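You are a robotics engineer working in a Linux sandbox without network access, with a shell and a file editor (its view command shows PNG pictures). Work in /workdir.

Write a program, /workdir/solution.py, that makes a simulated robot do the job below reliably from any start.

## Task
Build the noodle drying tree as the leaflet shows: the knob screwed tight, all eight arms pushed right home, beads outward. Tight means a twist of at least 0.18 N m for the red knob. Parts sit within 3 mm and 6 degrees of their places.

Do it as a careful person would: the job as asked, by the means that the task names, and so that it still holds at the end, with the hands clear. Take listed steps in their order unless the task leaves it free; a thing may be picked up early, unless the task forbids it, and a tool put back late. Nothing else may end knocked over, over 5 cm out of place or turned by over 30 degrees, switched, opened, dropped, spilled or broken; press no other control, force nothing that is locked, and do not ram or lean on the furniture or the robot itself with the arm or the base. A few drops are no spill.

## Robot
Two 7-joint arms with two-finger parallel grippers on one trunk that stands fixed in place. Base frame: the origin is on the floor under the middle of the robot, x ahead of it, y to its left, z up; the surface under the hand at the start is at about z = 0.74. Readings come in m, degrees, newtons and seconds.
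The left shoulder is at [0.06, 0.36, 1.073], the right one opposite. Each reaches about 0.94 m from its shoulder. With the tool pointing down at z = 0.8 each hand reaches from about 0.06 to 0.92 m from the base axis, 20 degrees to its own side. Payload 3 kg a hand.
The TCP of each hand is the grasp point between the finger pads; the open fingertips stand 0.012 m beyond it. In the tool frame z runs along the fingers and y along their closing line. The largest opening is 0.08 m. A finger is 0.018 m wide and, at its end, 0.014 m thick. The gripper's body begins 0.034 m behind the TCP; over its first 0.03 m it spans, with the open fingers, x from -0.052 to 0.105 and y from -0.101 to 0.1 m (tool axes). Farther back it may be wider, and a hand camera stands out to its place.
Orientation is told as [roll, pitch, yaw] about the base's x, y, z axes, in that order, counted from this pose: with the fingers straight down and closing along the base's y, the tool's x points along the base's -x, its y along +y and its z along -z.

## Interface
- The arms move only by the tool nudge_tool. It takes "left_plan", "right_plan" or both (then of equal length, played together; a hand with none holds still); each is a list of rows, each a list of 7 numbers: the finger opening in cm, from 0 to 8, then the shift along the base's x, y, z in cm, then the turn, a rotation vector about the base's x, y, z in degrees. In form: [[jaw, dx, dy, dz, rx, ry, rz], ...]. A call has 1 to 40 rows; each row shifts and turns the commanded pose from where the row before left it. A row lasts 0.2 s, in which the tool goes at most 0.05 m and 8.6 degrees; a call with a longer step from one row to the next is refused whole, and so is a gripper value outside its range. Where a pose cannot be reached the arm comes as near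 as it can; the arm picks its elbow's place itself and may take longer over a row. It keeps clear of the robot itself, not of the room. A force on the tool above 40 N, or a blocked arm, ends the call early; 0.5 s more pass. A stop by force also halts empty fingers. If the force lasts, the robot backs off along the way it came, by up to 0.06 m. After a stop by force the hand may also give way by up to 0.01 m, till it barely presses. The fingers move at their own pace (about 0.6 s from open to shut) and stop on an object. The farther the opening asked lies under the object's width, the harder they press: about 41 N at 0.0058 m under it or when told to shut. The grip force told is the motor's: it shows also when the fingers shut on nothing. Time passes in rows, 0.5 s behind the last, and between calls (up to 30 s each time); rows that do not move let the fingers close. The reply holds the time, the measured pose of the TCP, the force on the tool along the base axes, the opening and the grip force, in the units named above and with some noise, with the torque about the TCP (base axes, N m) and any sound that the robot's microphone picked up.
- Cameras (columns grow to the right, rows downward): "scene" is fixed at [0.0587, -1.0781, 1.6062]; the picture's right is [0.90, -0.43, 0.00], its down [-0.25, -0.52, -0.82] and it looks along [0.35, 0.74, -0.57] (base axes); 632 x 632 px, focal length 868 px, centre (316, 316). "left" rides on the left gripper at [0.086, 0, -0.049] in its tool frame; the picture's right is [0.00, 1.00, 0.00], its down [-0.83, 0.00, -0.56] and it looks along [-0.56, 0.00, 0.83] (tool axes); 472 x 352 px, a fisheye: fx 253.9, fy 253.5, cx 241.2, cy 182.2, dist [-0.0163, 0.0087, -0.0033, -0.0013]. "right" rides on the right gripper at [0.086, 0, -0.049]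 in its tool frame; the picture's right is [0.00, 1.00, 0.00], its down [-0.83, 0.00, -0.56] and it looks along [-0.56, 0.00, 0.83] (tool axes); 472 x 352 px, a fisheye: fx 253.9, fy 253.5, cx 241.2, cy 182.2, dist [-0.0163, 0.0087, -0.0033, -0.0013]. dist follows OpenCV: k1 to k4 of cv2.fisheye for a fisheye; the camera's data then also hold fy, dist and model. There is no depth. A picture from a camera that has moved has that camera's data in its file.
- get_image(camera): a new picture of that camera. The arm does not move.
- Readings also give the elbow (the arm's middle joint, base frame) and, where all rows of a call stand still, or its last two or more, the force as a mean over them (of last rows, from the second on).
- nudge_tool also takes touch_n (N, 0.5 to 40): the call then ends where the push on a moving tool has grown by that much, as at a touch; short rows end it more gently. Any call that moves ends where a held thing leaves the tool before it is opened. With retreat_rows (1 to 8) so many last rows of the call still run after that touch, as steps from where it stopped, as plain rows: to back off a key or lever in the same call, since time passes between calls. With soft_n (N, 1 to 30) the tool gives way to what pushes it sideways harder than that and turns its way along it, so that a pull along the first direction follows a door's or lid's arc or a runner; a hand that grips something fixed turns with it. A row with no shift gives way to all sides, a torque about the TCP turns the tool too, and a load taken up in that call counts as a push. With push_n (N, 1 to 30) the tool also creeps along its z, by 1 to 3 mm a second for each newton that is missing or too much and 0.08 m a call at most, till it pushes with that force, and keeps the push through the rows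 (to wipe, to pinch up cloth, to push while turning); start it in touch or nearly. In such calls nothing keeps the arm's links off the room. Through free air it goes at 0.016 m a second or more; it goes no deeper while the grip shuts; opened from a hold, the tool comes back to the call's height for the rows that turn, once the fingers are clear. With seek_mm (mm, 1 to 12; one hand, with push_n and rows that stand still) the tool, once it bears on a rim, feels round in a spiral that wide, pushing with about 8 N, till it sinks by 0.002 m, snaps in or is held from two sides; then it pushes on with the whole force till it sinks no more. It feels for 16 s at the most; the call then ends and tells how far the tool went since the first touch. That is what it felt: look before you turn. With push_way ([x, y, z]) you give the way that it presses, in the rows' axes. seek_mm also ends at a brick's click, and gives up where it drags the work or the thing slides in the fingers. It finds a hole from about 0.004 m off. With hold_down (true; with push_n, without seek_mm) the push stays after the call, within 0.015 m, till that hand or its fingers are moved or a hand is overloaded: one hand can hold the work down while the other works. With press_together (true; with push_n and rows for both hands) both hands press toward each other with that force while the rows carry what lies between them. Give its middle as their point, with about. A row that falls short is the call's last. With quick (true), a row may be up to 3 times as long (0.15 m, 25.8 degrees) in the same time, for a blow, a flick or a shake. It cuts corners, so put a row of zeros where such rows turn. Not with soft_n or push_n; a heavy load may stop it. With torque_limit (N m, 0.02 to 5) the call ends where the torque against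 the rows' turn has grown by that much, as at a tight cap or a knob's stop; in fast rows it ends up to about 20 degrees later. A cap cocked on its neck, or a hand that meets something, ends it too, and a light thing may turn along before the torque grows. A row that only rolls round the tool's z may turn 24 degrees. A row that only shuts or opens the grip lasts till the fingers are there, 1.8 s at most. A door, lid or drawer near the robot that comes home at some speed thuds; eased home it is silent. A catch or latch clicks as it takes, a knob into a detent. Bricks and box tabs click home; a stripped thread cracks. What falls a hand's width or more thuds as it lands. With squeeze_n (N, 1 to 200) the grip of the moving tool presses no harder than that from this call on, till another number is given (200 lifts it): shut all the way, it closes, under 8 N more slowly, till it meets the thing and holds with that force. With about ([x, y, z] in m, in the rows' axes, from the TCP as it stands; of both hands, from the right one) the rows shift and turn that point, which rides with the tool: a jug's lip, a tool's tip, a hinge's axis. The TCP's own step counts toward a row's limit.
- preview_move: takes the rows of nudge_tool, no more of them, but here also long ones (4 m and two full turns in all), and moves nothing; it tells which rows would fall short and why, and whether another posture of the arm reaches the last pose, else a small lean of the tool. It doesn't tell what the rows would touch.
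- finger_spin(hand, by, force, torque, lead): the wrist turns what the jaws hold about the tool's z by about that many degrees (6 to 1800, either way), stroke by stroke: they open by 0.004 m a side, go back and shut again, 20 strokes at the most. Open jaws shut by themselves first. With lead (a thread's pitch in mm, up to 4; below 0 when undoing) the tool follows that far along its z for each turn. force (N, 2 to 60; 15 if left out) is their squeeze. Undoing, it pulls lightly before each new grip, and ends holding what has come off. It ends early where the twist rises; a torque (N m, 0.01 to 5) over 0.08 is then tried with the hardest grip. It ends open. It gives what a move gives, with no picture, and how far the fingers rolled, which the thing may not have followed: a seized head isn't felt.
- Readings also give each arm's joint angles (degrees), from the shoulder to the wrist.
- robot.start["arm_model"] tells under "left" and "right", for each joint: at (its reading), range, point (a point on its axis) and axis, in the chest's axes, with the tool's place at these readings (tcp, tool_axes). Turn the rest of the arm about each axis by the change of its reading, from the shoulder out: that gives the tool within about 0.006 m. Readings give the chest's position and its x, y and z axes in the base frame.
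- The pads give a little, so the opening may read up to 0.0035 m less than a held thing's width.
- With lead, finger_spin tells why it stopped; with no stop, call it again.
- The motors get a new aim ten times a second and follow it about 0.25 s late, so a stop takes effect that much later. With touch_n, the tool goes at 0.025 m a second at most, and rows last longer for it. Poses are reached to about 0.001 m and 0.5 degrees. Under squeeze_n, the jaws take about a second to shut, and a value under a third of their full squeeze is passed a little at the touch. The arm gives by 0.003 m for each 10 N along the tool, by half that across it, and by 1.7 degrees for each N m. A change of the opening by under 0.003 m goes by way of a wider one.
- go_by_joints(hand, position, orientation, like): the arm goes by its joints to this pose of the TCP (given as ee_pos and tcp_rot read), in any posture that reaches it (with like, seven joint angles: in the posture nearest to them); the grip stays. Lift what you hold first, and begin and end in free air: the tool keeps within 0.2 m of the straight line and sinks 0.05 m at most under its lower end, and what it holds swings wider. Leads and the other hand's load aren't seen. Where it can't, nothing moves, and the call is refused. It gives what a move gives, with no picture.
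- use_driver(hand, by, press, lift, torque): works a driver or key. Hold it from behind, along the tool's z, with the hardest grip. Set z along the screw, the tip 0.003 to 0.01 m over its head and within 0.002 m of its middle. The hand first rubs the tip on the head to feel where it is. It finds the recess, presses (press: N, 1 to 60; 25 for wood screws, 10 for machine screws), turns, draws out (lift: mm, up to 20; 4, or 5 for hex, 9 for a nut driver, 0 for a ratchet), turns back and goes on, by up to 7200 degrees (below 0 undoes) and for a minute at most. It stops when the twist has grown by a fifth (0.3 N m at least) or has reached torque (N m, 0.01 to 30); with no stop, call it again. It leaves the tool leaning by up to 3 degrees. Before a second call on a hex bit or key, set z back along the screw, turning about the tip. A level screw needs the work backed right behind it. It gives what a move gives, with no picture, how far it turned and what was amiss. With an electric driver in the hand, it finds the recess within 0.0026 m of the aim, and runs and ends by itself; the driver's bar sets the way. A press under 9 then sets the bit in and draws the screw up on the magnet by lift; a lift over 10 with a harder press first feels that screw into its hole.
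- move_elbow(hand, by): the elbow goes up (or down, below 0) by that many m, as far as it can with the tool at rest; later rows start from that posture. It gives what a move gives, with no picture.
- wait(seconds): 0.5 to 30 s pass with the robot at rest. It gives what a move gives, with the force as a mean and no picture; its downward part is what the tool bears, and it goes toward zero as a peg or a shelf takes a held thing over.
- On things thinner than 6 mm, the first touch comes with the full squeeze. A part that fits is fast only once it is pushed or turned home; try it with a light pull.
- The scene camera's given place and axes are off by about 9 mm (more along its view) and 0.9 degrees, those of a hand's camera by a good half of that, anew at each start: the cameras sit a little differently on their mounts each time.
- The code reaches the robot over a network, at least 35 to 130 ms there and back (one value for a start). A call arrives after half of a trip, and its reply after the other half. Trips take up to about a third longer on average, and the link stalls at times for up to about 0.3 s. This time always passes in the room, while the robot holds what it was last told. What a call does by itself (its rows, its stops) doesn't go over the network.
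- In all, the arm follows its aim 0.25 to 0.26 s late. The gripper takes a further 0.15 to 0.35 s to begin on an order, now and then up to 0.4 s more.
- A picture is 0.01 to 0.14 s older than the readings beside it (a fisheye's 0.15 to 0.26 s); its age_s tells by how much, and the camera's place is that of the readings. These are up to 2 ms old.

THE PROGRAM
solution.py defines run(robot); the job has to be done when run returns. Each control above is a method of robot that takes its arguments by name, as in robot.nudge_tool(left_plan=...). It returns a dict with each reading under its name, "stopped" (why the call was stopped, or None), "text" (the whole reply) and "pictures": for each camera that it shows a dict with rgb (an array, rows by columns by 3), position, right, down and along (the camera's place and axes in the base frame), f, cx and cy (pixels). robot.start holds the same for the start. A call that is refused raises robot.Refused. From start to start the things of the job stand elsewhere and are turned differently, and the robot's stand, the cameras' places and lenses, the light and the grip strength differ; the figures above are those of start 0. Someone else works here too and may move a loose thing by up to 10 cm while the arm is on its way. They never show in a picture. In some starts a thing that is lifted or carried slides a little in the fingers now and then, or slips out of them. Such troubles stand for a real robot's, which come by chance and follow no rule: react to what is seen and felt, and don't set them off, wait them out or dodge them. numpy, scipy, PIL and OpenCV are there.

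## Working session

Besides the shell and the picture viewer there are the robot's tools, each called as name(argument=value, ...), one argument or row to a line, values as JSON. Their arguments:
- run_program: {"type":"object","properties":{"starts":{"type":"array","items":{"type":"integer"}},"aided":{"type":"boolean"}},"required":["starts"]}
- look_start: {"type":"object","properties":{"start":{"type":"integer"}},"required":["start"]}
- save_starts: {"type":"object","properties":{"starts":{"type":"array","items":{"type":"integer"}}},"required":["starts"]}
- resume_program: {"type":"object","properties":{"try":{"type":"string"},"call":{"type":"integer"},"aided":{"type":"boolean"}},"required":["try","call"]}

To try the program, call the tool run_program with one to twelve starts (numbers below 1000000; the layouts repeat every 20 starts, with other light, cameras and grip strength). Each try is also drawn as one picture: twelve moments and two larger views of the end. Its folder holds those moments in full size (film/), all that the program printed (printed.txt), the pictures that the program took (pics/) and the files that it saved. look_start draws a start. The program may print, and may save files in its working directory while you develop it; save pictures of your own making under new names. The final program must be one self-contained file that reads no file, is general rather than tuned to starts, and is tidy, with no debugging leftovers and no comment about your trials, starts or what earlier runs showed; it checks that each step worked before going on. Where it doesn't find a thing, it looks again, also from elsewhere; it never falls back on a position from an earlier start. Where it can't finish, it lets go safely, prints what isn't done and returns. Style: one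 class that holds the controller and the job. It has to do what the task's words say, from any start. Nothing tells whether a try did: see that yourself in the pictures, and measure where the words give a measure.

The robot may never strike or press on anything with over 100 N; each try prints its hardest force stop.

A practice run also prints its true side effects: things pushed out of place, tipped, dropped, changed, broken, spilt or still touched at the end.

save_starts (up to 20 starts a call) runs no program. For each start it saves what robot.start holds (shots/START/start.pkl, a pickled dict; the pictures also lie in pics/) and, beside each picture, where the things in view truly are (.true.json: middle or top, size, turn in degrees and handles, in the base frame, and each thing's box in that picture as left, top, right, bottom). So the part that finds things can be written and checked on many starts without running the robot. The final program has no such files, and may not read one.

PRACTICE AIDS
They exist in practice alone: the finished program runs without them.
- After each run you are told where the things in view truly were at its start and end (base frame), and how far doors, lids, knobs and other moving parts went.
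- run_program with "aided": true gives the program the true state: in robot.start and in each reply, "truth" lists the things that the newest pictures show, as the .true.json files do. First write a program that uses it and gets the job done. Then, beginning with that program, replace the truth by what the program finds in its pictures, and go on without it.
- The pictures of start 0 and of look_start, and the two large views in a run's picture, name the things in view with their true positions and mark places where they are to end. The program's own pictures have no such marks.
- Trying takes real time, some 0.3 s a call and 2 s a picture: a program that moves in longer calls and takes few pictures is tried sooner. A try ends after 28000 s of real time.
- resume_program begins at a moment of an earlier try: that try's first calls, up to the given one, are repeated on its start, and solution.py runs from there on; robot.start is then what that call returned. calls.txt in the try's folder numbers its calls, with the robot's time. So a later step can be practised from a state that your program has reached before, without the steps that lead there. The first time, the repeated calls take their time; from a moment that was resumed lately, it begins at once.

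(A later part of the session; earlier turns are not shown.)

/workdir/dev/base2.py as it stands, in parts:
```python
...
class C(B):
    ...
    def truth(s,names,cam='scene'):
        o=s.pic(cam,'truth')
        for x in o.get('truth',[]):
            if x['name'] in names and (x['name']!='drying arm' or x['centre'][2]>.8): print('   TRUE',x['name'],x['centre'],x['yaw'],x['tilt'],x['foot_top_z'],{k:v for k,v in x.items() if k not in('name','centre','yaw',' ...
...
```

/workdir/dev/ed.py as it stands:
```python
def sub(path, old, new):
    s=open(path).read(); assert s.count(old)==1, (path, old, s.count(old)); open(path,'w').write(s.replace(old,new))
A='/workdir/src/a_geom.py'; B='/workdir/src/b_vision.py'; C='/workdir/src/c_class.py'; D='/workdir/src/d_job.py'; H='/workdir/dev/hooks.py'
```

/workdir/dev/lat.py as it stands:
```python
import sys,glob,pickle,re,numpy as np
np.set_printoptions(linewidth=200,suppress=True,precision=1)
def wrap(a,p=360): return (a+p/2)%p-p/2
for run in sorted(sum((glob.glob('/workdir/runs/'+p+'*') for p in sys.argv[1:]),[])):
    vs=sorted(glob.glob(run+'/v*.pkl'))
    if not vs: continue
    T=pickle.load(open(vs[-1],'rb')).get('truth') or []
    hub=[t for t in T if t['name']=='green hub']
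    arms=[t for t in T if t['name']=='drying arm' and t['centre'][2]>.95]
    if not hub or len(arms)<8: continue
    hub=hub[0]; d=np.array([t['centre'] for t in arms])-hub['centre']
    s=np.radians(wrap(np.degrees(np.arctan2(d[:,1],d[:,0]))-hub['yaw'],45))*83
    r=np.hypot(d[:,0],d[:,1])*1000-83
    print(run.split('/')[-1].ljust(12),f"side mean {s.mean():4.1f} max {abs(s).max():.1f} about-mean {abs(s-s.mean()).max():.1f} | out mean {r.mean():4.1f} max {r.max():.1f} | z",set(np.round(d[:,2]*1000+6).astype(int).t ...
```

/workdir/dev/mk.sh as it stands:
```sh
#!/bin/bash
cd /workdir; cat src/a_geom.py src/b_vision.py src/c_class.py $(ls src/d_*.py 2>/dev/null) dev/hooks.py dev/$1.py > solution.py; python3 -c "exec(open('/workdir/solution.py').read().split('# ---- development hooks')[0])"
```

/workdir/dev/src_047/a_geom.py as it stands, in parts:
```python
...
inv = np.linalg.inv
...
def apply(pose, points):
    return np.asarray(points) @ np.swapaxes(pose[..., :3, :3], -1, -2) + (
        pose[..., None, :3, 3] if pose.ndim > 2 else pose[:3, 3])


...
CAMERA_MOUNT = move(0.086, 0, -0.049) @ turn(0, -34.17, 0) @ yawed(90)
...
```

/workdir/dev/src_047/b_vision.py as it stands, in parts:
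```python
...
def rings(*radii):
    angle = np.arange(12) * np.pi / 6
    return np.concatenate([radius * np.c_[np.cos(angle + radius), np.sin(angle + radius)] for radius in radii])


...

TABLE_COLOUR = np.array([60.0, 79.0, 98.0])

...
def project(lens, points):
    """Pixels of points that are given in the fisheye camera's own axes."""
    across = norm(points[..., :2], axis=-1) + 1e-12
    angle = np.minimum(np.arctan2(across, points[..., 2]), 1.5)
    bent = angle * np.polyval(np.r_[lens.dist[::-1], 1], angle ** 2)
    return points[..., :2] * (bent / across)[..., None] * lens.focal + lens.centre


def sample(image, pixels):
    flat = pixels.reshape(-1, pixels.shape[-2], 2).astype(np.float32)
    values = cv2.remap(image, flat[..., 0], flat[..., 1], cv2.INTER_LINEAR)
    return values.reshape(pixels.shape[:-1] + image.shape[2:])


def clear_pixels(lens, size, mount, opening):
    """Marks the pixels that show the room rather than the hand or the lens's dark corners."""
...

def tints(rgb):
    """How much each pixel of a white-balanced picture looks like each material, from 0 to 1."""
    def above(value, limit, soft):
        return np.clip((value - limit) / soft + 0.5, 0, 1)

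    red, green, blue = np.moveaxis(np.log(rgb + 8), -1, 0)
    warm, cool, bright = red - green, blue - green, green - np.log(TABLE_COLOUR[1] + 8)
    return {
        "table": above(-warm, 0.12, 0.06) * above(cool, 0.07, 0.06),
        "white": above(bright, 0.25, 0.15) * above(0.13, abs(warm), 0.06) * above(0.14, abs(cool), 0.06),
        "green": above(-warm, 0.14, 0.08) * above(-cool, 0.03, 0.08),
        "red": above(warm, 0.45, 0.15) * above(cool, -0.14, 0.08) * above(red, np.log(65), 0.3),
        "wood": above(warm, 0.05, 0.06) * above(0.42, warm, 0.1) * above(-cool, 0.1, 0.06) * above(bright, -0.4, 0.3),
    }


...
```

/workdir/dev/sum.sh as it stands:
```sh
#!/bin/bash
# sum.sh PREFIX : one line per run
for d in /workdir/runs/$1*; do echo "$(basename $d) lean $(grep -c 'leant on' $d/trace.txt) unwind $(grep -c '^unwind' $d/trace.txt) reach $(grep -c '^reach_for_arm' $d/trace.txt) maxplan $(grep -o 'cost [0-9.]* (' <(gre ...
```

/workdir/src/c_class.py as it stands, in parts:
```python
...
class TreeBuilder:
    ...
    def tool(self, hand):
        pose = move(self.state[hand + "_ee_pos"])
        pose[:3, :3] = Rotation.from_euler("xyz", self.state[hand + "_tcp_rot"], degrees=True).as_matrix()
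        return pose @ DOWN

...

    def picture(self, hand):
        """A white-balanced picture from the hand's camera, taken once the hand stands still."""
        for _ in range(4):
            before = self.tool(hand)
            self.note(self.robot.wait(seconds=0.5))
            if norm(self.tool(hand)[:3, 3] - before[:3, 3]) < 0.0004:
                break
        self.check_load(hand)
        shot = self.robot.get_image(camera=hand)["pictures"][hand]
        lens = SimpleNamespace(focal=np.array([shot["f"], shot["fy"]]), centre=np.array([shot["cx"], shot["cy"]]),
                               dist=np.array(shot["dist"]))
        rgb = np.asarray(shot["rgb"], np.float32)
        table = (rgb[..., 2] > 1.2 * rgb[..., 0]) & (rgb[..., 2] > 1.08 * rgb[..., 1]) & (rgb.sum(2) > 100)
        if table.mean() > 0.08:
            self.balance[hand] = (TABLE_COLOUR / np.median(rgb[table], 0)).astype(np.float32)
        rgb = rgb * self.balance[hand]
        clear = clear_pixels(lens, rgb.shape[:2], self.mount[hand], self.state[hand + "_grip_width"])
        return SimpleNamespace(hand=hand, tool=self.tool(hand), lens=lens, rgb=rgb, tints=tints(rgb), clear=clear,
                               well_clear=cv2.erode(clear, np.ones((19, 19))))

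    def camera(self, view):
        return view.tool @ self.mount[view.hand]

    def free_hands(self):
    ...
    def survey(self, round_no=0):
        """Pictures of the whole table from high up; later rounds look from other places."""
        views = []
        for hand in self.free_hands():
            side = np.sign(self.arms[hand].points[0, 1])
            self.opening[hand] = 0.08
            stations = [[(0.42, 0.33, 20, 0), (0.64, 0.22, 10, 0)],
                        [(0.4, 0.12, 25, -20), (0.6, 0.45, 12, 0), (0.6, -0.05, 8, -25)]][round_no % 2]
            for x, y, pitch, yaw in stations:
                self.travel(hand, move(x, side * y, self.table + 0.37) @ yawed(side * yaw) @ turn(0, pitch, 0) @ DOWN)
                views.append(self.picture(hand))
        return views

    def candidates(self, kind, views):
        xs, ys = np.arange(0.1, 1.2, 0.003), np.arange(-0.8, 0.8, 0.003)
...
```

```bash
cd /workdir; cat runs/049_start107/pics/000_right.json; echo; cat > dev/casts2.py <<'E'
exec(open('/workdir/dev/off.py').read())
import json
def load(f):
    p=json.load(open(f[:-4]+'.json')); rgb=cv2.imread(f)[...,::-1].astype(np.float32)
    lens=SimpleNamespace(focal=np.array([p['f'],p['fy']]),centre=np.array([p['cx'],p['cy']]),dist=np.array(p['dist']))
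    cam=np.eye(4); cam[:3]=np.array([p['right'],p['down'],p['along'],p['position']]).T
    return rgb,lens,cam
if __name__=='__main__':
  rows={}
  for f in sorted(glob.glob('/workdir/runs/0[2-9]*/pics/000_[lr]*.png')):
    key=f.split('/')[3].split('start')[1]+f.split('_')[-1][0]
    if key in rows: continue
    rgb,lens,cam=load(f); clear=clear_pixels(lens,rgb.shape[:2],CAMERA_MOUNT,.08)
    g=np.stack([*np.meshgrid(np.arange(.3,.75,.01),np.arange(-.5,.5,.01)),np.full((100,45),.74)],-1)
    px=project(lens,apply(inv(cam),g)); ok=sample(clear,px)>.99; m=np.median(sample(rgb,px)[ok],0)
    rows[key]=(*m,m[0]/m[1],m[2]/m[1])
  ks=list(rows); R=np.array([rows[k] for k in ks]); print(len(ks))
  for k,n in enumerate('R G B R/G B/G'.split()):
    o=np.argsort(R[:,k]); print(n,[(ks[i],round(float(R[i,k]),2)) for i in [*o[:3],*o[-4:]]])
E
python3 dev/casts2.py
```

```text
{"position": [0.415, -0.2787, 1.0977], "right": [-0.0006, 1.0, -0.0006], "down": [0.8263, 0.0008, 0.5632], "along": [0.5632, -0.0002, -0.8263], "f": 253.9, "cx": 241.2, "cy": 182.2, "fy": 253.5, "dist": [-0.0163, 0.0087, -0.0033, -0.0013], "model": "fisheye", "age_s": 0.255}
166
R [('109r', 31.28), ('22l', 42.66), ('69r', 42.66), ('65l', 91.25), ('65r', 93.23), ('78r', 93.38), ('57l', 95.95)]
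G [('109r', 42.27), ('69r', 55.42), ('108r', 56.34), ('65l', 119.0), ('57l', 121.74), ('26l', 122.81), ('65r', 128.87)]
B [('109r', 53.81), ('108r', 67.01), ('69r', 68.15), ('57l', 146.3), ('62r', 146.41), ('26l', 158.88), ('65r', 166.78)]
R/G [('56l', 0.68), ('70l', 0.69), ('42l', 0.7), ('19r', 0.84), ('50r', 0.86), ('86l', 0.87), ('107r', 0.99)]
B/G [('107r', 1.07), ('27l', 1.12), ('74r', 1.13), ('30r', 1.34), ('62r', 1.35), ('41l', 1.35), ('68l', 1.37)]
```

```bash
cd /workdir; cat > /tmp/e.py <<'E'
import sys; sys.path.insert(0,'/workdir/dev')
from ed import *
sub(B,'''def tints(rgb):
''','''def work_area_colour(rgb, clear, lens, camera, table):
    """The table's colour as this camera renders it, from a picture that shows much of the work area."""
    xs, ys = np.meshgrid(np.arange(0.3, 0.75, 0.01), np.arange(-0.5, 0.5, 0.01))
    pixels = project(lens, apply(inv(camera), np.stack([xs, ys, np.full_like(xs, table)], -1)))
    return np.median(sample(rgb, pixels)[sample(clear, pixels) > 0.99], 0)


def rebalanced(rgb, gains):
    """The gains that give the table its usual colour, going on from gains that nearly do."""
    red, green, blue = np.moveaxis(rgb * gains, -1, 0)
    table = (blue > 1.25 * red) & (blue > 1.08 * green) & (red + green + blue > 100)
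    return TABLE_COLOUR / np.median(rgb[table], 0) if table.mean() > 0.08 else gains


def tints(rgb):
''')
sub(B,'''TABLE_COLOUR = np.array([60.0, 79.0, 98.0])''','''TABLE_COLOUR = np.array([60, 79, 98], np.float32)''')
sub(C,'''        table = (rgb[..., 2] > 1.2 * rgb[..., 0]) & (rgb[..., 2] > 1.08 * rgb[..., 1]) & (rgb.sum(2) > 100)
        if table.mean() > 0.08:
            self.balance[hand] = (TABLE_COLOUR / np.median(rgb[table], 0)).astype(np.float32)
        rgb = rgb * self.balance[hand]
        clear = clear_pixels(lens, rgb.shape[:2], self.mount[hand], self.state[hand + "_grip_width"])
''','''        clear = clear_pixels(lens, rgb.shape[:2], self.mount[hand], self.state[hand + "_grip_width"])
        if overview:
            camera = self.tool(hand) @ self.mount[hand]
            self.balance[hand] = TABLE_COLOUR / work_area_colour(rgb, clear, lens, camera, self.table)
        self.balance[hand] = rebalanced(rgb, self.balance[hand])
        rgb = rgb * self.balance[hand]
''')
sub(C,'''    def picture(self, hand):
''','''    def picture(self, hand, overview=False):
''')
sub(C,'''                views.append(self.picture(hand))
        return views

    def candidates''','''                views.append(self.picture(hand, overview=True))
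        return views

    def candidates''')
E
python3 /tmp/e.py; cat > dev/margins.py <<'E'
exec(open('/workdir/dev/casts2.py').read().split("if __name__")[0])
def view_of(rgb,lens,cam,h='left'):
    clear=clear_pixels(lens,rgb.shape[:2],CAMERA_MOUNT,.08)
    g=rebalanced(rgb,TABLE_COLOUR/work_area_colour(rgb,clear,lens,cam,.74)); rgb=rgb*g
    return SimpleNamespace(hand=h,tool=cam@inv(CAMERA_MOUNT),lens=lens,rgb=rgb,tints=tints(rgb),clear=clear,well_clear=cv2.erode(clear,np.ones((19,19))),gain=g)
def spots(T):
    ring=lambda z,*r: np.c_[rings(*r)/1000,np.full(12*len(r),z)]
    return dict(foot=apply(T['foot'][0],ring(.023,55,65)),hub=apply(T['hub'][0],ring(.025,26)),knob=apply(T['knob'][0],ring(.025,4)),
      post=apply(T['post'][0],np.c_[np.full(20,-.012),np.zeros(20),np.linspace(.03,.16,20)]),
      bead=np.array([apply(a,[0,0,.13]) for a in T['arm']]),rod=np.concatenate([apply(a,np.c_[np.zeros(4),np.zeros(4),np.linspace(.02,.1,4)]) for a in T['arm']]))
def colours(v,T):
    out={}
    for k,p in spots(T).items():
        px=project(v.lens,apply(inv(v.tool@CAMERA_MOUNT),p))[None]; ok=sample(v.well_clear,px)[0]>.99
        if ok.mean()>.45:
            l=np.log(sample(v.rgb,px)[0][ok]+8); out[k]=np.median(np.c_[l[:,0]-l[:,1],l[:,2]-l[:,1],l[:,1]-np.log(87)],0)
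    return out
if __name__=='__main__':
    rows={}; seen=set()
    for f in sorted(glob.glob('/workdir/runs/0[2-9]*/pics/000_[lr]*.png'))+sorted(glob.glob('/workdir/shots/*/pics/000_[lr]*.png')):
        n=int(f.split('/')[3].split('start')[-1]); key=str(n)+f.split('_')[-1][0]
        if key in seen: continue
        seen.add(key); v=view_of(*load(f))
        for k,c in colours(v,truth(n%20)).items(): rows.setdefault(k,{})[key]=c
    for k in ('foot','hub','post','knob'):
        ks=list(rows[k]); R=np.array(list(rows[k].values()))
        for j,n in enumerate(('warm','cool','bright')):
            print(k,n,len(ks),np.percentile(R[:,j],[0,1,10,50,90,99,100]).round(2),'low',ks[R[:,j].argmin()],'high',ks[R[:,j].argmax()],'107r',rows[k].get('107r',[np.nan]*3)[j].__round__(2),'109r',rows[k].get('109r',[np.nan]*3)[j].__round__(2))
E
python3 dev/margins.py
```

```text
foot warm 389 [-0.05 -0.05 -0.03 -0.01  0.01  0.02  0.03] low 57r high 42l 107r -0.05 109r 0.01
foot cool 389 [-0.01 -0.    0.01  0.03  0.05  0.07  0.08] low 31r high 1072l 107r 0.05 109r 0.01
foot bright 389 [0.54 0.55 0.62 0.72 0.81 0.89 0.96] low 26r high 1028l 107r 0.75 109r 0.73
hub warm 345 [-0.57 -0.56 -0.51 -0.38 -0.3  -0.24 -0.2 ] low 86r high 1057l 107r -0.52 109r -0.48
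hub cool 345 [-0.35 -0.33 -0.29 -0.18 -0.12 -0.02 -0.  ] low 1066r high 1090l 107r -0.33 109r -0.28
hub bright 345 [-0.36 -0.35 -0.12  0.04  0.19  0.27  0.31] low 1109l high 1150l 107r -0.02 109r -0.05
post warm 339 [-0.14  0.09  0.13  0.19  0.22  0.25  0.27] low 30r high 42l 107r nan 109r nan
post cool 339 [-0.29 -0.28 -0.26 -0.23 -0.19 -0.11  0.16] low 1142l high 30r 107r nan 109r nan
post bright 339 [-0.43  0.01  0.33  0.44  0.54  0.6   0.66] low 1155l high 1143r 107r nan 109r nan
knob warm 224 [-0.08  0.1   0.66  0.83  1.    1.08  1.2 ] low 1071l high 1134r 107r 0.7 109r 1.04
knob cool 224 [0.02 0.03 0.04 0.06 0.08 0.14 0.18] low 19r high 30r 107r 0.06 109r 0.02
knob bright 224 [-1.15 -0.93 -0.53 -0.25 -0.08  0.16  0.36] low 1046r high 1094r 107r -0.07 109r -0.27
```

save_starts(
  starts=[107,108,109],
)

```text
shots/107: start.pkl, pics/000_scene.true.json, pics/000_right.true.json, pics/000_left.true.json
shots/108: start.pkl, pics/000_scene.true.json, pics/000_right.true.json, pics/000_left.true.json
shots/109: start.pkl, pics/000_scene.true.json, pics/000_right.true.json, pics/000_left.true.json
```

```bash
cd /workdir; python3 - <<'E'
import cv2,numpy as np
for n in (107,108,109):
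  for h in ('left','right'):
    a=cv2.imread(f'shots/{n}/pics/000_{h}.png').astype(float); b=cv2.imread(f'runs/049_start{n}/pics/000_{h}.png').astype(float)
    print(n,h,a.mean((0,1)).round(1),b.mean((0,1)).round(1),abs(a-b).mean().round(2))
E
```

```text
107 left [88.1 80.2 72.6] [88.1 80.2 72.6] 0.0
107 right [78.5 81.8 92.8] [78.5 81.8 92.8] 0.0
108 left [84.3 82.6 81.9] [84.3 82.6 81.9] 0.0
108 right [72.  68.3 63.2] [72.  68.3 63.2] 0.0
109 left [80.3 73.5 70.4] [80.3 73.5 70.4] 0.0
109 right [64.4 58.1 52.3] [64.4 58.1 52.3] 0.0
```

```bash
cd /workdir; dev/mk.sh r2; awk 'length>120 {print FILENAME": "FNR}' src/*.py
```

```text
(no output)
```

run_program(
  starts=[107,1154,1148,1140,1127,1076,1058,1090],
  aided=true,
)

```text
start 107: the program ran to its end; ended at 1474 s after 829 calls; force stops 0; side effects: none; picture: runs/059_start107/film.png
truly, at the start (base frame, m): marble foot middle [0.497, -0.107, 0.767], turned 158.0 degrees; square post middle [0.703, 0.23, 0.752], turned 113.0 degrees; green hub middle [0.683, -0.117, 0.759], turned 47.0 degrees; drying arm middle [0.477, 0.165, 0.763], turned -57.0 degrees; drying arm middle [0.498, 0.132, 0.763], turned -57.0 degrees; drying arm middle [0.519, 0.1, 0.763], turned -57.0 degrees; drying arm middle [0.539, 0.068, 0.763], turned -57.0 degrees; drying arm middle [0.628, -0.302, 0.763], turned -102.0 degrees; drying arm middle [0.619, -0.341, 0.763], turned -102.0 degrees; drying arm middle [0.611, -0.378, 0.763], turned -102.0 degrees; drying arm middle [0.603, -0.414, 0.763], turned -102.0 degrees; red knob middle [0.554, -0.486, 0.757], turned -57.0 degrees; notched rest middle [0.513, 0.12, 0.751], turned -57.0 degrees; notched rest middle [0.621, -0.36, 0.751],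 turned -102.0 degrees
truly, at the end (base frame, m): marble foot middle [0.497, -0.107, 0.767], turned 158.0 degrees; square post middle [0.497, -0.107, 0.88], turned -112.0 degrees; green hub middle [0.496, -0.108, 0.969], turned 68.0 degrees; drying arm middle [0.573, -0.076, 0.961], turned -67.0 degrees; drying arm middle [0.42, -0.139, 0.961], turned 112.0 degrees; drying arm middle [0.42, -0.075, 0.961], turned 67.0 degrees; drying arm middle [0.464, -0.184, 0.961], turned 156.0 degrees; drying arm middle [0.529, -0.031, 0.961], turned -24.0 degrees; drying arm middle [0.464, -0.031, 0.961], turned 23.0 degrees; drying arm middle [0.528, -0.185, 0.961], turned -158.0 degrees; drying arm middle [0.573, -0.14, 0.961], turned -114.0 degrees; red knob middle [0.497, -0.107, 1.005], turned 40.0 degrees
The drying tree is built.
#132 the post no longer lies where it was | #744 no arm is to be seen on the table

start 1154: the program ran to its end; ended at 1039 s after 534 calls; force stops 0; side effects: none; picture: runs/059_start1154/film.png
truly, at the start (base frame, m): marble foot middle [0.444, 0.059, 0.767], turned -96.0 degrees; square post middle [0.679, 0.176, 0.752], turned 118.0 degrees; green hub middle [0.591, -0.185, 0.759], turned 72.0 degrees; drying arm middle [0.478, 0.33, 0.763], turned -71.0 degrees; drying arm middle [0.491, 0.293, 0.763], turned -71.0 degrees; drying arm middle [0.503, 0.257, 0.763], turned -71.0 degrees; drying arm middle [0.515, 0.221, 0.763], turned -71.0 degrees; drying arm middle [0.409, -0.1, 0.763], turned -69.0 degrees; drying arm middle [0.424, -0.137, 0.763], turned -69.0 degrees; drying arm middle [0.437, -0.173, 0.763], turned -69.0 degrees; drying arm middle [0.45, -0.207, 0.763], turned -69.0 degrees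; red knob middle [0.515, -0.363, 0.757], turned -35.0 degrees; notched rest middle [0.502, 0.277, 0.751], turned -71.0 degrees; leaflet middle [0.91, -0.057, 0.873], turned -97.0 degrees; notched rest middle [0.436, -0.152, 0.751], turned -69.0 degrees
truly, at the end (base frame, m): marble foot middle [0.444, 0.059, 0.767], turned -96.0 degrees; square post middle [0.444, 0.06, 0.88], turned -96.0 degrees; green hub middle [0.443, 0.06, 0.969], turned 84.0 degrees; drying arm middle [0.526, 0.051, 0.961], turned -96.0 degrees; drying arm middle [0.452, 0.142, 0.961], turned -7.0 degrees; drying arm middle [0.508, 0.112, 0.961], turned -51.0 degrees; drying arm middle [0.497, -0.004, 0.961], turned -140.0 degrees; drying arm middle [0.361, 0.068, 0.961], turned 84.0 degrees; drying arm middle [0.39, 0.124, 0.961], turned 39.0 degrees; drying arm middle [0.379, 0.007, 0.961], turned 130.0 degrees; drying arm middle [0.434, -0.023, 0.961], turned 174.0 degrees; red knob middle [0.444, 0.06, 1.005], turned -59.0 degrees
The drying tree is built.

start 1148: the program ran to its end; ended at 1067 s after 549 calls; force stops 0; side effects: none; picture: runs/059_start1148/film.png
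truly, at the start (base frame, m): marble foot middle [0.415, -0.014, 0.767], turned 40.0 degrees; square post middle [0.491, 0.309, 0.752], turned 89.0 degrees; green hub middle [0.676, -0.325, 0.759], turned 40.0 degrees; drying arm middle [0.378, 0.291, 0.763], turned -114.0 degrees; drying arm middle [0.361, 0.254, 0.763], turned -114.0 degrees; drying arm middle [0.346, 0.22, 0.763], turned -114.0 degrees; drying arm middle [0.331, 0.185, 0.763], turned -114.0 degrees; drying arm middle [0.414, -0.199, 0.763], turned -56.0 degrees; drying arm middle [0.436, -0.232, 0.763], turned -56.0 degrees; drying arm middle [0.458, -0.264, 0.763], turned -56.0 degrees; drying arm middle [0.478, -0.294, 0.763], turned -56.0 degrees; red knob middle [0.337, -0.446, 0.757], turned -139.0 degrees; notched rest middle [0.36, 0.235, 0.751], turned -114.0 degrees; notched rest middle [0.451, -0.244, 0.751], turned -56.0 degrees; leaflet middle [0.721, 0.103, 0.873], turned -92.0 degrees; mixing basin middle [0.835, 0.48, 0.783], turned -90.0 degrees
truly, at the end (base frame, m): marble foot middle [0.415, -0.014, 0.767], turned 40.0 degrees; square post middle [0.415, -0.014, 0.88], turned -140.0 degrees; green hub middle [0.415, -0.014, 0.969], turned 40.0 degrees; drying arm middle [0.407, -0.097, 0.961], turned 175.0 degrees; drying arm middle [0.332, -0.006, 0.961], turned 84.0 degrees; drying arm middle [0.423, 0.069, 0.961], turned -6.0 degrees; drying arm middle [0.479, 0.04, 0.961], turned -50.0 degrees; drying arm middle [0.498, -0.022, 0.961], turned -96.0 degrees; drying arm middle [0.469, -0.077, 0.961], turned -140.0 degrees; drying arm middle [0.351, -0.068, 0.96], turned 130.0 degrees; drying arm middle [0.362, 0.05, 0.961], turned 40.0 degrees; red knob middle [0.415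, -0.014, 1.005], turned -117.0 degrees
The drying tree is built.

start 1140: the program ran to its end; ended at 1040 s after 527 calls; force stops 0; side effects: none; picture: runs/059_start1140/film.png
truly, at the start (base frame, m): marble foot middle [0.531, -0.043, 0.767], turned 174.0 degrees; square post middle [0.568, 0.242, 0.752], turned 84.0 degrees; green hub middle [0.52, -0.394, 0.759], turned 91.0 degrees; drying arm middle [0.359, 0.17, 0.763], turned -111.0 degrees; drying arm middle [0.344, 0.133, 0.763], turned -111.0 degrees; drying arm middle [0.331, 0.097, 0.763], turned -111.0 degrees; drying arm middle [0.317, 0.062, 0.763], turned -111.0 degrees; drying arm middle [0.32, -0.229, 0.763], turned -64.0 degrees; drying arm middle [0.338, -0.265, 0.763], turned -64.0 degrees; drying arm middle [0.354, -0.299, 0.763], turned -64.0 degrees; drying arm middle [0.37, -0.331, 0.763], turned -64.0 degrees; red knob middle [0.644, -0.41, 0.757], turned -47.0 degrees; notched rest middle [0.351, -0.278, 0.751], turned -64.0 degrees; mixing basin middle [0.835, 0.38, 0.783], turned -90.0 degrees; leaflet middle [0.827, -0.114, 0.873], turned -91.0 degrees; notched rest middle [0.343, 0.114, 0.751], turned -111.0 degrees
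truly, at the end (base frame, m): marble foot middle [0.531, -0.043, 0.767], turned 174.0 degrees; square post middle [0.531, -0.043, 0.88], turned -96.0 degrees; green hub middle [0.531, -0.043, 0.969], turned 84.0 degrees; drying arm middle [0.614, -0.051, 0.961], turned -95.0 degrees; drying arm middle [0.584, -0.107, 0.961], turned -141.0 degrees; drying arm middle [0.478, 0.021, 0.961], turned 39.0 degrees; drying arm middle [0.539, 0.04, 0.961], turned -6.0 degrees; drying arm middle [0.467, -0.096, 0.961], turned 130.0 degrees; drying arm middle [0.448, -0.035, 0.961], turned 84.0 degrees; drying arm middle [0.595, 0.01, 0.961], turned -51.0 degrees; drying arm middle [0.523, -0.126, 0.961], turned 175.0 degrees; red knob middle [0.531, -0.043, 1.005], turned -69.0 degrees
The drying tree is built.

start 1127: the program ran to its end; ended at 1204 s after 632 calls; force stops 0; side effects: none; picture: runs/059_start1127/film.png
truly, at the start (base frame, m): marble foot middle [0.497, -0.107, 0.767], turned 158.0 degrees; square post middle [0.703, 0.23, 0.752], turned 113.0 degrees; green hub middle [0.683, -0.116, 0.759], turned 47.0 degrees; drying arm middle [0.477, 0.165, 0.763], turned -57.0 degrees; drying arm middle [0.498, 0.132, 0.763], turned -57.0 degrees; drying arm middle [0.519, 0.1, 0.763], turned -57.0 degrees; drying arm middle [0.539, 0.068, 0.763], turned -57.0 degrees; drying arm middle [0.628, -0.302, 0.763], turned -102.0 degrees; drying arm middle [0.619, -0.341, 0.763], turned -102.0 degrees; drying arm middle [0.611, -0.378, 0.763], turned -102.0 degrees; drying arm middle [0.603, -0.413, 0.763], turned -102.0 degrees; red knob middle [0.554, -0.486, 0.757], turned -57.0 degrees; notched rest middle [0.513, 0.12, 0.751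], turned -57.0 degrees; notched rest middle [0.621, -0.36, 0.751], turned -102.0 degrees
truly, at the end (base frame, m): marble foot middle [0.497, -0.107, 0.767], turned 158.0 degrees; square post middle [0.497, -0.107, 0.88], turned -112.0 degrees; green hub middle [0.497, -0.107, 0.969], turned 67.0 degrees; drying arm middle [0.574, -0.076, 0.961], turned -67.0 degrees; drying arm middle [0.42, -0.076, 0.961], turned 67.0 degrees; drying arm middle [0.42, -0.139, 0.961], turned 112.0 degrees; drying arm middle [0.465, -0.184, 0.961], turned 157.0 degrees; drying arm middle [0.528, -0.03, 0.961], turned -22.0 degrees; drying arm middle [0.528, -0.184, 0.961], turned -158.0 degrees; drying arm middle [0.464, -0.031, 0.961], turned 23.0 degrees; drying arm middle [0.574, -0.139, 0.961], turned -113.0 degrees; red knob middle [0.497, -0.107, 1.005], turned -99.0 degrees
The drying tree is built.

start 1076: the program ran to its end; ended at 1067 s after 550 calls; force stops 0; side effects: none; picture: runs/059_start1076/film.png
truly, at the start (base frame, m): marble foot middle [0.446, 0.014, 0.767], turned -114.0 degrees; square post middle [0.659, 0.204, 0.752], turned 103.0 degrees; green hub middle [0.598, -0.262, 0.759], turned -104.0 degrees; drying arm middle [0.53, 0.323, 0.763], turned -112.0 degrees; drying arm middle [0.514, 0.286, 0.763], turned -112.0 degrees; drying arm middle [0.5, 0.251, 0.763], turned -112.0 degrees; drying arm middle [0.486, 0.216, 0.763], turned -112.0 degrees; drying arm middle [0.459, -0.26, 0.763], turned -105.0 degrees; drying arm middle [0.449, -0.298, 0.763], turned -105.0 degrees; drying arm middle [0.439, -0.335, 0.763], turned -105.0 degrees; drying arm middle [0.43, -0.37, 0.763], turned -105.0 degrees; red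 knob middle [0.589, -0.353, 0.757], turned 72.0 degrees; notched rest middle [0.513, 0.267, 0.751], turned -112.0 degrees; notched rest middle [0.45, -0.317, 0.751], turned -105.0 degrees; leaflet middle [0.869, -0.075, 0.873], turned -97.0 degrees
truly, at the end (base frame, m): marble foot middle [0.446, 0.014, 0.767], turned -114.0 degrees; square post middle [0.446, 0.014, 0.88], turned -114.0 degrees; green hub middle [0.446, 0.014, 0.969], turned -115.0 degrees; drying arm middle [0.524, 0.043, 0.961], turned -70.0 degrees; drying arm middle [0.368, -0.016, 0.961], turned 110.0 degrees; drying arm middle [0.411, -0.061, 0.961], turned 155.0 degrees; drying arm middle [0.481, 0.09, 0.961], turned -25.0 degrees; drying arm middle [0.475, -0.064, 0.961], turned -160.0 degrees; drying arm middle [0.521, -0.021, 0.961], turned -115.0 degrees; drying arm middle [0.37, 0.049, 0.961], turned 65.0 degrees; drying arm middle [0.416, 0.092, 0.961], turned 20.0 degrees; red knob middle [0.446, 0.014, 1.005], turned 25.0 degrees; notched rest middle [0.45, -0.319, 0.751], turned -105.0 degrees
The drying tree is built.
#190 the hub slipped out of the fingers

start 1058: the program ran to its end; ended at 1035 s after 527 calls; force stops 0; side effects: none; picture: runs/059_start1058/film.png
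truly, at the start (base frame, m): marble foot middle [0.448, -0.058, 0.767], turned -92.0 degrees; square post middle [0.557, 0.224, 0.752], turned 79.0 degrees; green hub middle [0.575, -0.262, 0.759], turned -126.0 degrees; drying arm middle [0.336, 0.208, 0.763], turned -72.0 degrees; drying arm middle [0.348, 0.17, 0.763], turned -72.0 degrees; drying arm middle [0.36, 0.134, 0.763], turned -72.0 degrees; drying arm middle [0.372, 0.098, 0.763], turned -72.0 degrees; drying arm middle [0.378, -0.286, 0.763], turned -105.0 degrees; drying arm middle [0.368, -0.325, 0.763], turned -105.0 degrees; drying arm middle [0.358, -0.361, 0.763], turned -105.0 degrees; drying arm middle [0.349, -0.396, 0.763], turned -105.0 degrees; red knob middle [0.641, -0.447, 0.757], turned -118.0 degrees; notched rest middle [0.369, -0.344, 0.751], turned -105.0 degrees; leaflet middle [0.824, -0.087, 0.873], turned -84.0 degrees; mixing basin middle [0.835, 0.38, 0.783], turned -90.0 degrees; notched rest middle [0.359, 0.155, 0.751], turned -72.0 degrees
truly, at the end (base frame, m): marble foot middle [0.448, -0.058, 0.767], turned -92.0 degrees; square post middle [0.448, -0.058, 0.88], turned -92.0 degrees; green hub middle [0.448, -0.058, 0.969], turned -93.0 degrees; drying arm middle [0.504, -0.119, 0.961], turned -137.0 degrees; drying arm middle [0.509, -0.002, 0.961], turned -48.0 degrees; drying arm middle [0.386, -0.114, 0.961], turned 132.0 degrees; drying arm middle [0.365, -0.054, 0.961], turned 88.0 degrees; drying arm middle [0.444, -0.141, 0.961], turned 178.0 degrees; drying arm middle [0.531, -0.062, 0.961], turned -93.0 degrees; drying arm middle [0.452, 0.025, 0.961], turned -3.0 degrees; drying arm middle [0.392, 0.004, 0.961], turned 43.0 degrees; red knob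 middle [0.448, -0.058, 1.005], turned -138.0 degrees; notched rest middle [0.369, -0.343, 0.751], turned -105.0 degrees
The drying tree is built.

start 1090: the program ran to its end; ended at 1551 s after 775 calls; force stops 0; side effects: none; picture: runs/059_start1090/film.png
truly, at the start (base frame, m): marble foot middle [0.755, -0.096, 0.767], turned -84.0 degrees; square post middle [0.817, 0.129, 0.752], turned 100.0 degrees; green hub middle [0.847, -0.302, 0.759], turned 76.0 degrees; drying arm middle [0.657, 0.311, 0.763], turned -91.0 degrees; drying arm middle [0.656, 0.271, 0.763], turned -91.0 degrees; drying arm middle [0.656, 0.233, 0.763], turned -91.0 degrees; drying arm middle [0.655, 0.195, 0.763], turned -91.0 degrees; drying arm middle [0.683, -0.298, 0.763], turned -81.0 degrees; drying arm middle [0.689, -0.338, 0.763], turned -81.0 degrees; drying arm middle [0.695, -0.375, 0.763], turned -81.0 degrees; drying arm middle [0.701, -0.411, 0.763], turned -81.0 degrees; red knob middle [0.682, -0.497, 0.757], turned -74.0 degrees; notched rest middle [0.698, -0.355, 0.751], turned -81.0 degrees; notched rest middle [0.662, 0.253, 0.751], turned -91.0 degrees
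truly, at the end (base frame, m): marble foot middle [0.755, -0.096, 0.767], turned -84.0 degrees; square post middle [0.755, -0.096, 0.88], turned 6.0 degrees; green hub middle [0.755, -0.096, 0.969], turned 96.0 degrees; drying arm middle [0.672, -0.105, 0.961], turned 96.0 degrees; drying arm middle [0.807, -0.031, 0.961], turned -37.0 degrees; drying arm middle [0.703, -0.161, 0.961], turned 140.0 degrees; drying arm middle [0.838, -0.088, 0.961], turned -88.0 degrees; drying arm middle [0.689, -0.042, 0.96], turned 51.0 degrees; drying arm middle [0.746, -0.013, 0.961], turned 6.0 degrees; drying arm middle [0.764, -0.179, 0.961], turned -175.0 degrees; drying arm middle [0.819, -0.15, 0.961], turned -132.0 degrees; red knob middle [0.755, -0.096, 1.005], turned -88.0 degrees
The drying tree is built.
```

```bash
cd /workdir; dev/sum.sh 059; python3 dev/lat.py 059; grep -n "candidates arm\|DONE\|SETBACK\|^refine arm.*sup 0.[0-5]" runs/059_start107/trace.txt | cut -c1-170 | head -70
```

```text
059_start1058 lean 0 unwind 1 reach 1 maxplan 0.5 maxroute 54.0 setbacks 0
059_start107 lean 0 unwind 0 reach 5 maxplan 0.5 maxroute 36.9 setbacks 2
059_start1076 lean 0 unwind 0 reach 0 maxplan  maxroute 2.3 setbacks 1
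059_start1090 lean 0 unwind 2 reach 10 maxplan 7.6 maxroute 1411.9 setbacks 0
059_start1127 lean 0 unwind 1 reach 6 maxplan 0.5 maxroute  setbacks 0
059_start1140 lean 0 unwind 1 reach 1 maxplan 0.3 maxroute 823.9 setbacks 0
059_start1148 lean 0 unwind 2 reach 1 maxplan 0.2 maxroute  setbacks 0
059_start1154 lean 0 unwind 2 reach 1 maxplan 0.1 maxroute 420.6 setbacks 0
059_start1058 side mean  0.4 max 0.8 about-mean 0.4 | out mean  0.1 max 0.5 | z {-2}
059_start107 side mean -1.1 max 2.1 about-mean 1.0 | out mean  0.1 max 0.8 | z {-2}
059_start1076 side mean  0.6 max 1.5 about-mean 0.9 | out mean  0.3 max 0.7 | z {-2}
059_start1090 side mean -0.1 max 1.7 about-mean 1.5 | out mean  0.7 max 2.3 | z {-3, -2}
059_start1127 side mean  0.9 max 2.1 about-mean 1.2 | out mean  0.1 max 0.4 | z {-2}
059_start1140 side mean  0.8 max 0.9 about-mean 0.1 | out mean  0.2 max 0.4 | z {-2}
059_start1148 side mean -0.3 max 0.9 about-mean 1.1 | out mean  0.4 max 0.7 | z {-3, -2}
059_start1154 side mean  0.3 max 1.7 about-mean 1.3 | out mean  0.1 max 0.7 | z {-2}
16:candidates arm [0.73 0.71 0.65 0.61 0.57 0.56 0.54 0.44 0.25] (0.2s)
97:candidates arm [0.78 0.77 0.76 0.62 0.6  0.55 0.42 0.39] (0.7s)
103:candidates arm [1.   0.97 0.95 0.89] (0.1s)
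107:refine arm sup 0.58 sh[0.54 0.76] sc 0.79 d[ 0.07  0.03  0.    0.   -0.   -0.09] [481.3  30.3 762.5]z[0.85 0.53 0.  ]x31.3 (0.0s)
113:candidates arm [0.99 0.98 0.96 0.92] (0.1s)
116:refine arm sup 0.57 sh[0.51 0.84] sc 0.67 d[ 1.15  0.27 -0.01  0.   -0.   -0.65] [ 544.3 -362.3  762.5]z[ 0.97 -0.22  0.  ]x4.1 (0.0s)
128:take_stock DONE stock call 115 (16.5s)
147:SETBACK RuntimeError('the post no longer lies where it was') ['fit_upright', 'carry_on', 'fetch']
216:fit_upright DONE post call 207 (3.4s)
256:fit_upright DONE hub call 241 (2.2s)
267:fit_knob DONE knob call 251 (0.2s)
387:fit_knob DONE knob call 334 (4.7s)
423:fit_arm DONE arm 1 call 361 (2.9s)
463:fit_arm DONE arm 2 call 393 (2.5s)
501:fit_arm DONE arm 3 call 422 (2.2s)
539:fit_arm DONE arm 4 call 452 (2.4s)
580:fit_arm DONE arm 5 call 483 (1.8s)
585:refine arm sup 0.56 sh[0.54 0.71] sc 0.45 d[-0.42 -1.31 -0.   -0.   -0.    0.23] [ 543.8 -363.9  762.5]z[ 0.98 -0.22  0.  ]x-27.3 (0.0s)
620:fit_arm DONE arm 6 call 513 (2.3s)
655:fit_arm DONE arm 7 call 540 (2.0s)
688:fit_arm DONE arm 8 call 565 (1.4s)
829:candidates arm [0.29 0.26 0.25] (0.4s)
837:candidates arm [] (0.1s)
843:candidates arm [0.27] (0.2s)
858:candidates arm [] (0.4s)
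869:candidates arm [0.31 0.28 0.26] (0.4s)
878:candidates arm [0.31] (0.2s)
884:candidates arm [0.26] (0.1s)
886:SETBACK RuntimeError('no arm is to be seen on the table') ['fit_arm', 'locate', 'search']
```

```bash
cd /workdir; grep -n "DONE\|SETBACK\|^review\|^unwind\|^reach_for" runs/059_start1090/trace.txt | cut -c1-150 | head -60
```

```text
106:take_stock DONE stock call 117 (22.9s)
117:review [] False set() proud [] askew [] (0.7s)
122:unwind right (0.0s)
191:review ['post'] False set() proud [] askew [] (0.9s)
192:fit_upright DONE post call 184 (4.0s)
230:review ['post', 'hub'] False set() proud [] askew [] (0.6s)
231:fit_upright DONE hub call 216 (3.0s)
287:review ['post', 'hub', 'knob'] True set() proud [] askew [] (1.8s)
288:fit_knob DONE knob call 259 (3.3s)
333:fit_arm DONE arm 1 call 295 (4.3s)
358:review ['post', 'hub', 'knob'] True {0} proud [] askew [0] (3.2s)
398:fit_arm DONE arm 2 call 345 (2.2s)
438:fit_arm DONE arm 3 call 377 (2.2s)
477:fit_arm DONE arm 4 call 406 (2.0s)
520:fit_arm DONE arm 5 call 438 (1.7s)
558:fit_arm DONE arm 6 call 466 (2.0s)
601:fit_arm DONE arm 7 call 499 (1.9s)
636:fit_arm DONE arm 8 call 527 (1.3s)
670:review ['post', 'hub', 'knob'] True {0, 1, 2, 3, 4, 5, 6, 7} proud [3, 7] askew [1, 5, 6, 7] (4.0s)
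675:reach_for_arm 7 right grip [-3.7 -0.  88.4]z[0.91 0.   0.41]x-180.0 goal [ 839.8 -162.7  961.9]z[ 0.28 -0.21 -0.94]x-37.5 (0.9s)
726:review ['post', 'hub', 'knob'] True {0, 1, 2, 3, 4, 5, 6, 7} proud [7] askew [1, 6, 7] (2.7s)
732:reach_for_arm 7 right grip [-2.  -2.8 82. ]z[ 0.5   0.71 -0.5 ]x-125.0 goal [ 831.1 -159.9  961.9]z[ 0.03  0.88 -0.48]x167.7 (0.6s)
779:review ['post', 'hub', 'knob'] True {0, 1, 2, 3, 4, 5, 6, 7} proud [] askew [1, 7] (2.8s)
784:reach_for_arm 7 right grip [-3.9 -0.  87. ]z[0.97 0.   0.24]x-180.0 goal [ 833.9 -159.8  963.8]z[ 0.16 -0.14 -0.98]x-38.9 (0.6s)
793:reach_for_arm 1 left grip [-1.7  2.4 82.7]z[ 0.43 -0.61 -0.67]x125.0 goal [814.  -19.6 961.4]z[ 0.04 -0.91 -0.4 ]x-165.8 (0.5s)
833:review ['post', 'hub', 'knob'] True {0, 1, 2, 3, 4, 5, 6, 7} proud [0] askew [0] (4.6s)
839:reach_for_arm 0 right grip [-3.7 -0.  88.4]z[0.91 0.   0.41]x-180.0 goal [858.9 -84.3 962.6]z[ 0.36  0.04 -0.93]x7.0 (1.2s)
887:review ['post', 'hub', 'knob'] True {0, 1, 2, 3, 4, 5, 6, 7} proud [6] askew [] (3.9s)
893:reach_for_arm 6 right grip [-3.5  0.  82. ]z[ 0.87  0.   -0.5 ]x180.0 goal [ 764.9 -193.7  963.1]z[-0.06  0.54 -0.84]x95.5 (0.6s)
940:review ['post', 'hub', 'knob'] True {0, 1, 2, 3, 4, 5, 6, 7} proud [3, 5] askew [7] (3.8s)
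945:unwind right (0.0s)
947:reach_for_arm 5 right grip [-3.   0.  82.7]z[ 0.74  0.   -0.67]x180.0 goal [ 693.5 -173.5  963.3]z[ 0.44  0.55 -0.71]x51.4 (0.8s)
993:review ['post', 'hub', 'knob'] True {0, 1, 2, 3, 4, 5, 6, 7} proud [] askew [0, 1, 7] (2.6s)
997:reach_for_arm 7 right grip [-3.9 -0.8 80. ]z[ 0.98  0.21 -0.  ]x-7.6 goal [ 827.  -156.5  964.1]z[ 0.11  0.18 -0.98]x-39.2 (0.3s)
1005:reach_for_arm 1 left grip [-1.7  2.4 82.7]z[ 0.43 -0.61 -0.67]x125.0 goal [813.8 -20.  961.6]z[ 0.04 -0.91 -0.4 ]x-166.1 (0.5s)
1014:reach_for_arm 0 right grip [-3.7 -0.  88.4]z[0.91 0.   0.41]x-180.0 goal [856.5 -86.1 963.5]z[ 0.38  0.04 -0.93]x5.9 (0.5s)
1052:review ['post', 'hub', 'knob'] True {0, 1, 2, 3, 4, 5, 6, 7} proud [] askew [] (2.8s)
```

```bash
cd /workdir; grep -n "^see_arm\|^review\|^see_fitted\|^see_knob\|picture.*TRUE\|^reach_for" runs/059_start107/trace.txt | awk -F: '$1>688 && $1<830' | cut -c1-190
```

```text
691:  #570 picture 97 right  TRUE hub [ 497. -107.] 67.0 7:0.0/2 3:0.4/2 2:0.0/2 4:0.8/2 0:0.0/2 1:-0.5/2 5:0.9/2 6:1.2/2
693:  #574 picture 98 right  TRUE hub [ 497. -107.] 67.0 7:0.0/2 3:0.4/2 2:0.0/2 4:0.8/2 0:0.0/2 1:-0.5/2 5:0.9/2 6:1.2/2
695:  #578 picture 99 right  TRUE hub [ 497. -107.] 67.0 7:0.0/2 3:0.4/2 2:0.0/2 4:0.8/2 0:0.0/2 1:-0.5/2 5:0.9/2 6:1.2/2
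698:  #583 picture 100 right  TRUE hub [ 497. -107.] 67.0 7:0.0/2 3:0.4/2 2:0.0/2 4:0.8/2 0:0.0/2 1:-0.5/2 5:0.9/2 6:1.2/2
701:see_fitted hub True sup 0.75 sh[0.75] sc 0.45 d[-0.    0.   -0.01  0.03  0.11  0.  ] hub [ 496.6 -107.5  949.8]z[-0.  0.  1.]x67.4 (0.1s)
703:see_knob -0.0005944649426651294 (0.0s)
704:see_arm 0 rel [-0.04 -0.12 -1.05] [-0.8  1.8] (0.2s)
705:see_arm 1 rel [-0.02 -0.52 -0.62] [-0.68  1.8 ] (0.2s)
706:see_arm 2 rel [-0.71 -0.37  0.34] [-0.08  3.04] (0.2s)
707:see_arm 3 None (0.2s)
708:see_arm 4 rel [-0.01  0.05 -0.18] [0.52 1.8 ] (0.2s)
709:see_arm 5 rel [-0.   -0.13 -0.09] [0.41 1.8 ] (0.2s)
710:see_arm 6 rel [-0.6   0.19  1.61] [1.15 2.69] (0.2s)
711:see_arm 7 rel [-0.01 -0.21 -0.57] [0.1 1.8] (0.2s)
719:review ['post', 'hub', 'knob'] True {0, 1, 2, 4, 5, 6, 7} proud [6] askew [6] (2.6s)
722:reach_for_arm 6 right grip [-3.5  0.  82. ]z[ 0.87  0.   -0.5 ]x180.0 goal [ 586.2 -146.4  963.1]z[-0.49  0.22 -0.84]x156.2 (0.3s)
740:  #600 picture 101 right  TRUE hub [ 497. -108.] 67.0 7:0.4/2 3:0.0/2 2:0.4/2 4:-0.1/2 0:0.9/2 1:0.4/2 5:0.0/2 6:-0.1/2
742:  #604 picture 102 right  TRUE hub [ 497. -108.] 67.0 7:0.4/2 3:0.0/2 2:0.4/2 4:-0.1/2 0:0.9/2 1:0.4/2 5:0.0/2 6:-0.1/2
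744:  #608 picture 103 right  TRUE hub [ 497. -108.] 67.0 7:0.4/2 3:0.0/2 2:0.4/2 4:-0.1/2 0:0.9/2 1:0.4/2 5:0.0/2 6:-0.1/2
746:  #612 picture 104 right  TRUE hub [ 497. -108.] 67.0 7:0.4/2 3:0.0/2 2:0.4/2 4:-0.1/2 0:0.9/2 1:0.4/2 5:0.0/2 6:-0.1/2
749:see_fitted hub True sup 0.77 sh[0.77] sc 0.46 d[ 0.   -0.   -0.01  0.07 -0.02  0.  ] hub [ 496.8 -107.6  949.8]z[-0. -0.  1.]x67.4 (0.1s)
751:see_knob -0.0009623016337343415 (0.0s)
752:see_arm 0 rel [-0.66 -0.01  0.6 ] [-0.86  2.69] (0.3s)
753:see_arm 1 None (0.3s)
754:see_arm 2 rel [-0.98 -0.39  1.59] [-0.36  2.68] (0.3s)
755:see_arm 3 rel [-0.01  0.43 -0.13] [0.53 1.8 ] (0.3s)
756:see_arm 4 rel [-0.02  0.   -0.53] [0.88 1.8 ] (0.3s)
757:see_arm 5 rel [-0.04 -0.23 -1.09] [0.52 1.8 ] (0.3s)
758:see_arm 6 rel [-0.01  0.22 -0.22] [1.19 1.8 ] (0.3s)
759:see_arm 7 rel [-0.61 -0.18  0.56] [0.06 2.69] (0.3s)
767:review ['post', 'hub', 'knob'] True {0, 2, 3, 4, 5, 6, 7} proud [2] askew [0, 4, 6] (3.4s)
770:reach_for_arm 2 right grip [-3.5  0.  82. ]z[ 0.87  0.   -0.5 ]x180.0 goal [406.6 -70.2 963.3]z[ 0.5  -0.2  -0.84]x-22.3 (0.5s)
788:  #628 picture 105 right  TRUE hub [ 497. -107.] 67.0 7:0.0/2 3:0.4/2 2:0.4/2 4:0.8/2 0:0.0/2 1:-0.1/2 5:0.9/2 6:0.3/2
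790:  #632 picture 106 right  TRUE hub [ 497. -107.] 67.0 7:0.0/2 3:0.4/2 2:0.4/2 4:0.8/2 0:0.0/2 1:-0.1/2 5:0.9/2 6:0.3/2
792:  #636 picture 107 right  TRUE hub [ 497. -107.] 67.0 7:0.0/2 3:0.4/2 2:0.4/2 4:0.8/2 0:0.0/2 1:-0.1/2 5:0.9/2 6:0.3/2
795:  #641 picture 108 right  TRUE hub [ 497. -107.] 67.0 7:0.0/2 3:0.4/2 2:0.4/2 4:0.8/2 0:0.0/2 1:-0.1/2 5:0.9/2 6:0.3/2
798:see_fitted hub True sup 0.72 sh[0.72] sc 0.44 d[-0.    0.01 -0.03 -0.17 -0.   -0.  ] hub [ 496.3 -107.4  949.7]z[-0.  0.  1.]x67.4 (0.1s)
799:see_fitted hub True sup 0.72 sh[0.72] sc 0.44 d[-0.    0.   -0.03 -0.    0.   -0.  ] hub [ 496.3 -107.4  949.7]z[-0.  0.  1.]x67.4 (0.1s)
801:see_knob -0.00039150206781135566 (0.1s)
802:see_arm 0 rel [-0.06 -0.2  -1.58] [-0.78  1.8 ] (0.4s)
803:see_arm 1 rel [-0.02 -0.52 -0.38] [-0.64  1.8 ] (0.4s)
804:see_arm 2 rel [-0.01 -0.44 -0.42] [-0.15  1.8 ] (0.4s)
805:see_arm 3 None (0.3s)
806:see_arm 4 rel [-0.66 -0.08  1.18] [0.24 2.98] (0.3s)
807:see_arm 5 rel [-0.88 -0.04  0.44] [0.46 2.74] (0.4s)
808:see_arm 6 rel [-0.75  0.45  0.63] [2.07 2.86] (0.3s)
809:see_arm 7 rel [-0.01 -0.22 -0.46] [0.17 1.8 ] (0.4s)
817:review ['post', 'hub', 'knob'] True {0, 1, 2, 4, 5, 6, 7} proud [] askew [6] (4.3s)
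821:  #647 picture 109 left  TRUE hub [ 497. -107.] 67.0 7:0.0/2 3:0.4/2 2:0.4/2 4:0.8/2 0:0.0/2 1:-0.1/2 5:0.9/2 6:0.3/2
823:  #651 picture 110 left  TRUE hub [ 497. -107.] 67.0 7:0.0/2 3:0.4/2 2:0.4/2 4:0.8/2 0:0.0/2 1:-0.1/2 5:0.9/2 6:0.3/2
826:  #657 picture 111 right  TRUE hub [ 497. -107.] 67.0 7:0.0/2 3:0.4/2 2:0.4/2 4:0.8/2 0:0.0/2 1:-0.1/2 5:0.9/2 6:0.3/2
828:  #661 picture 112 right  TRUE hub [ 497. -107.] 67.0 7:0.0/2 3:0.4/2 2:0.4/2 4:0.8/2 0:0.0/2 1:-0.1/2 5:0.9/2 6:0.3/2
```

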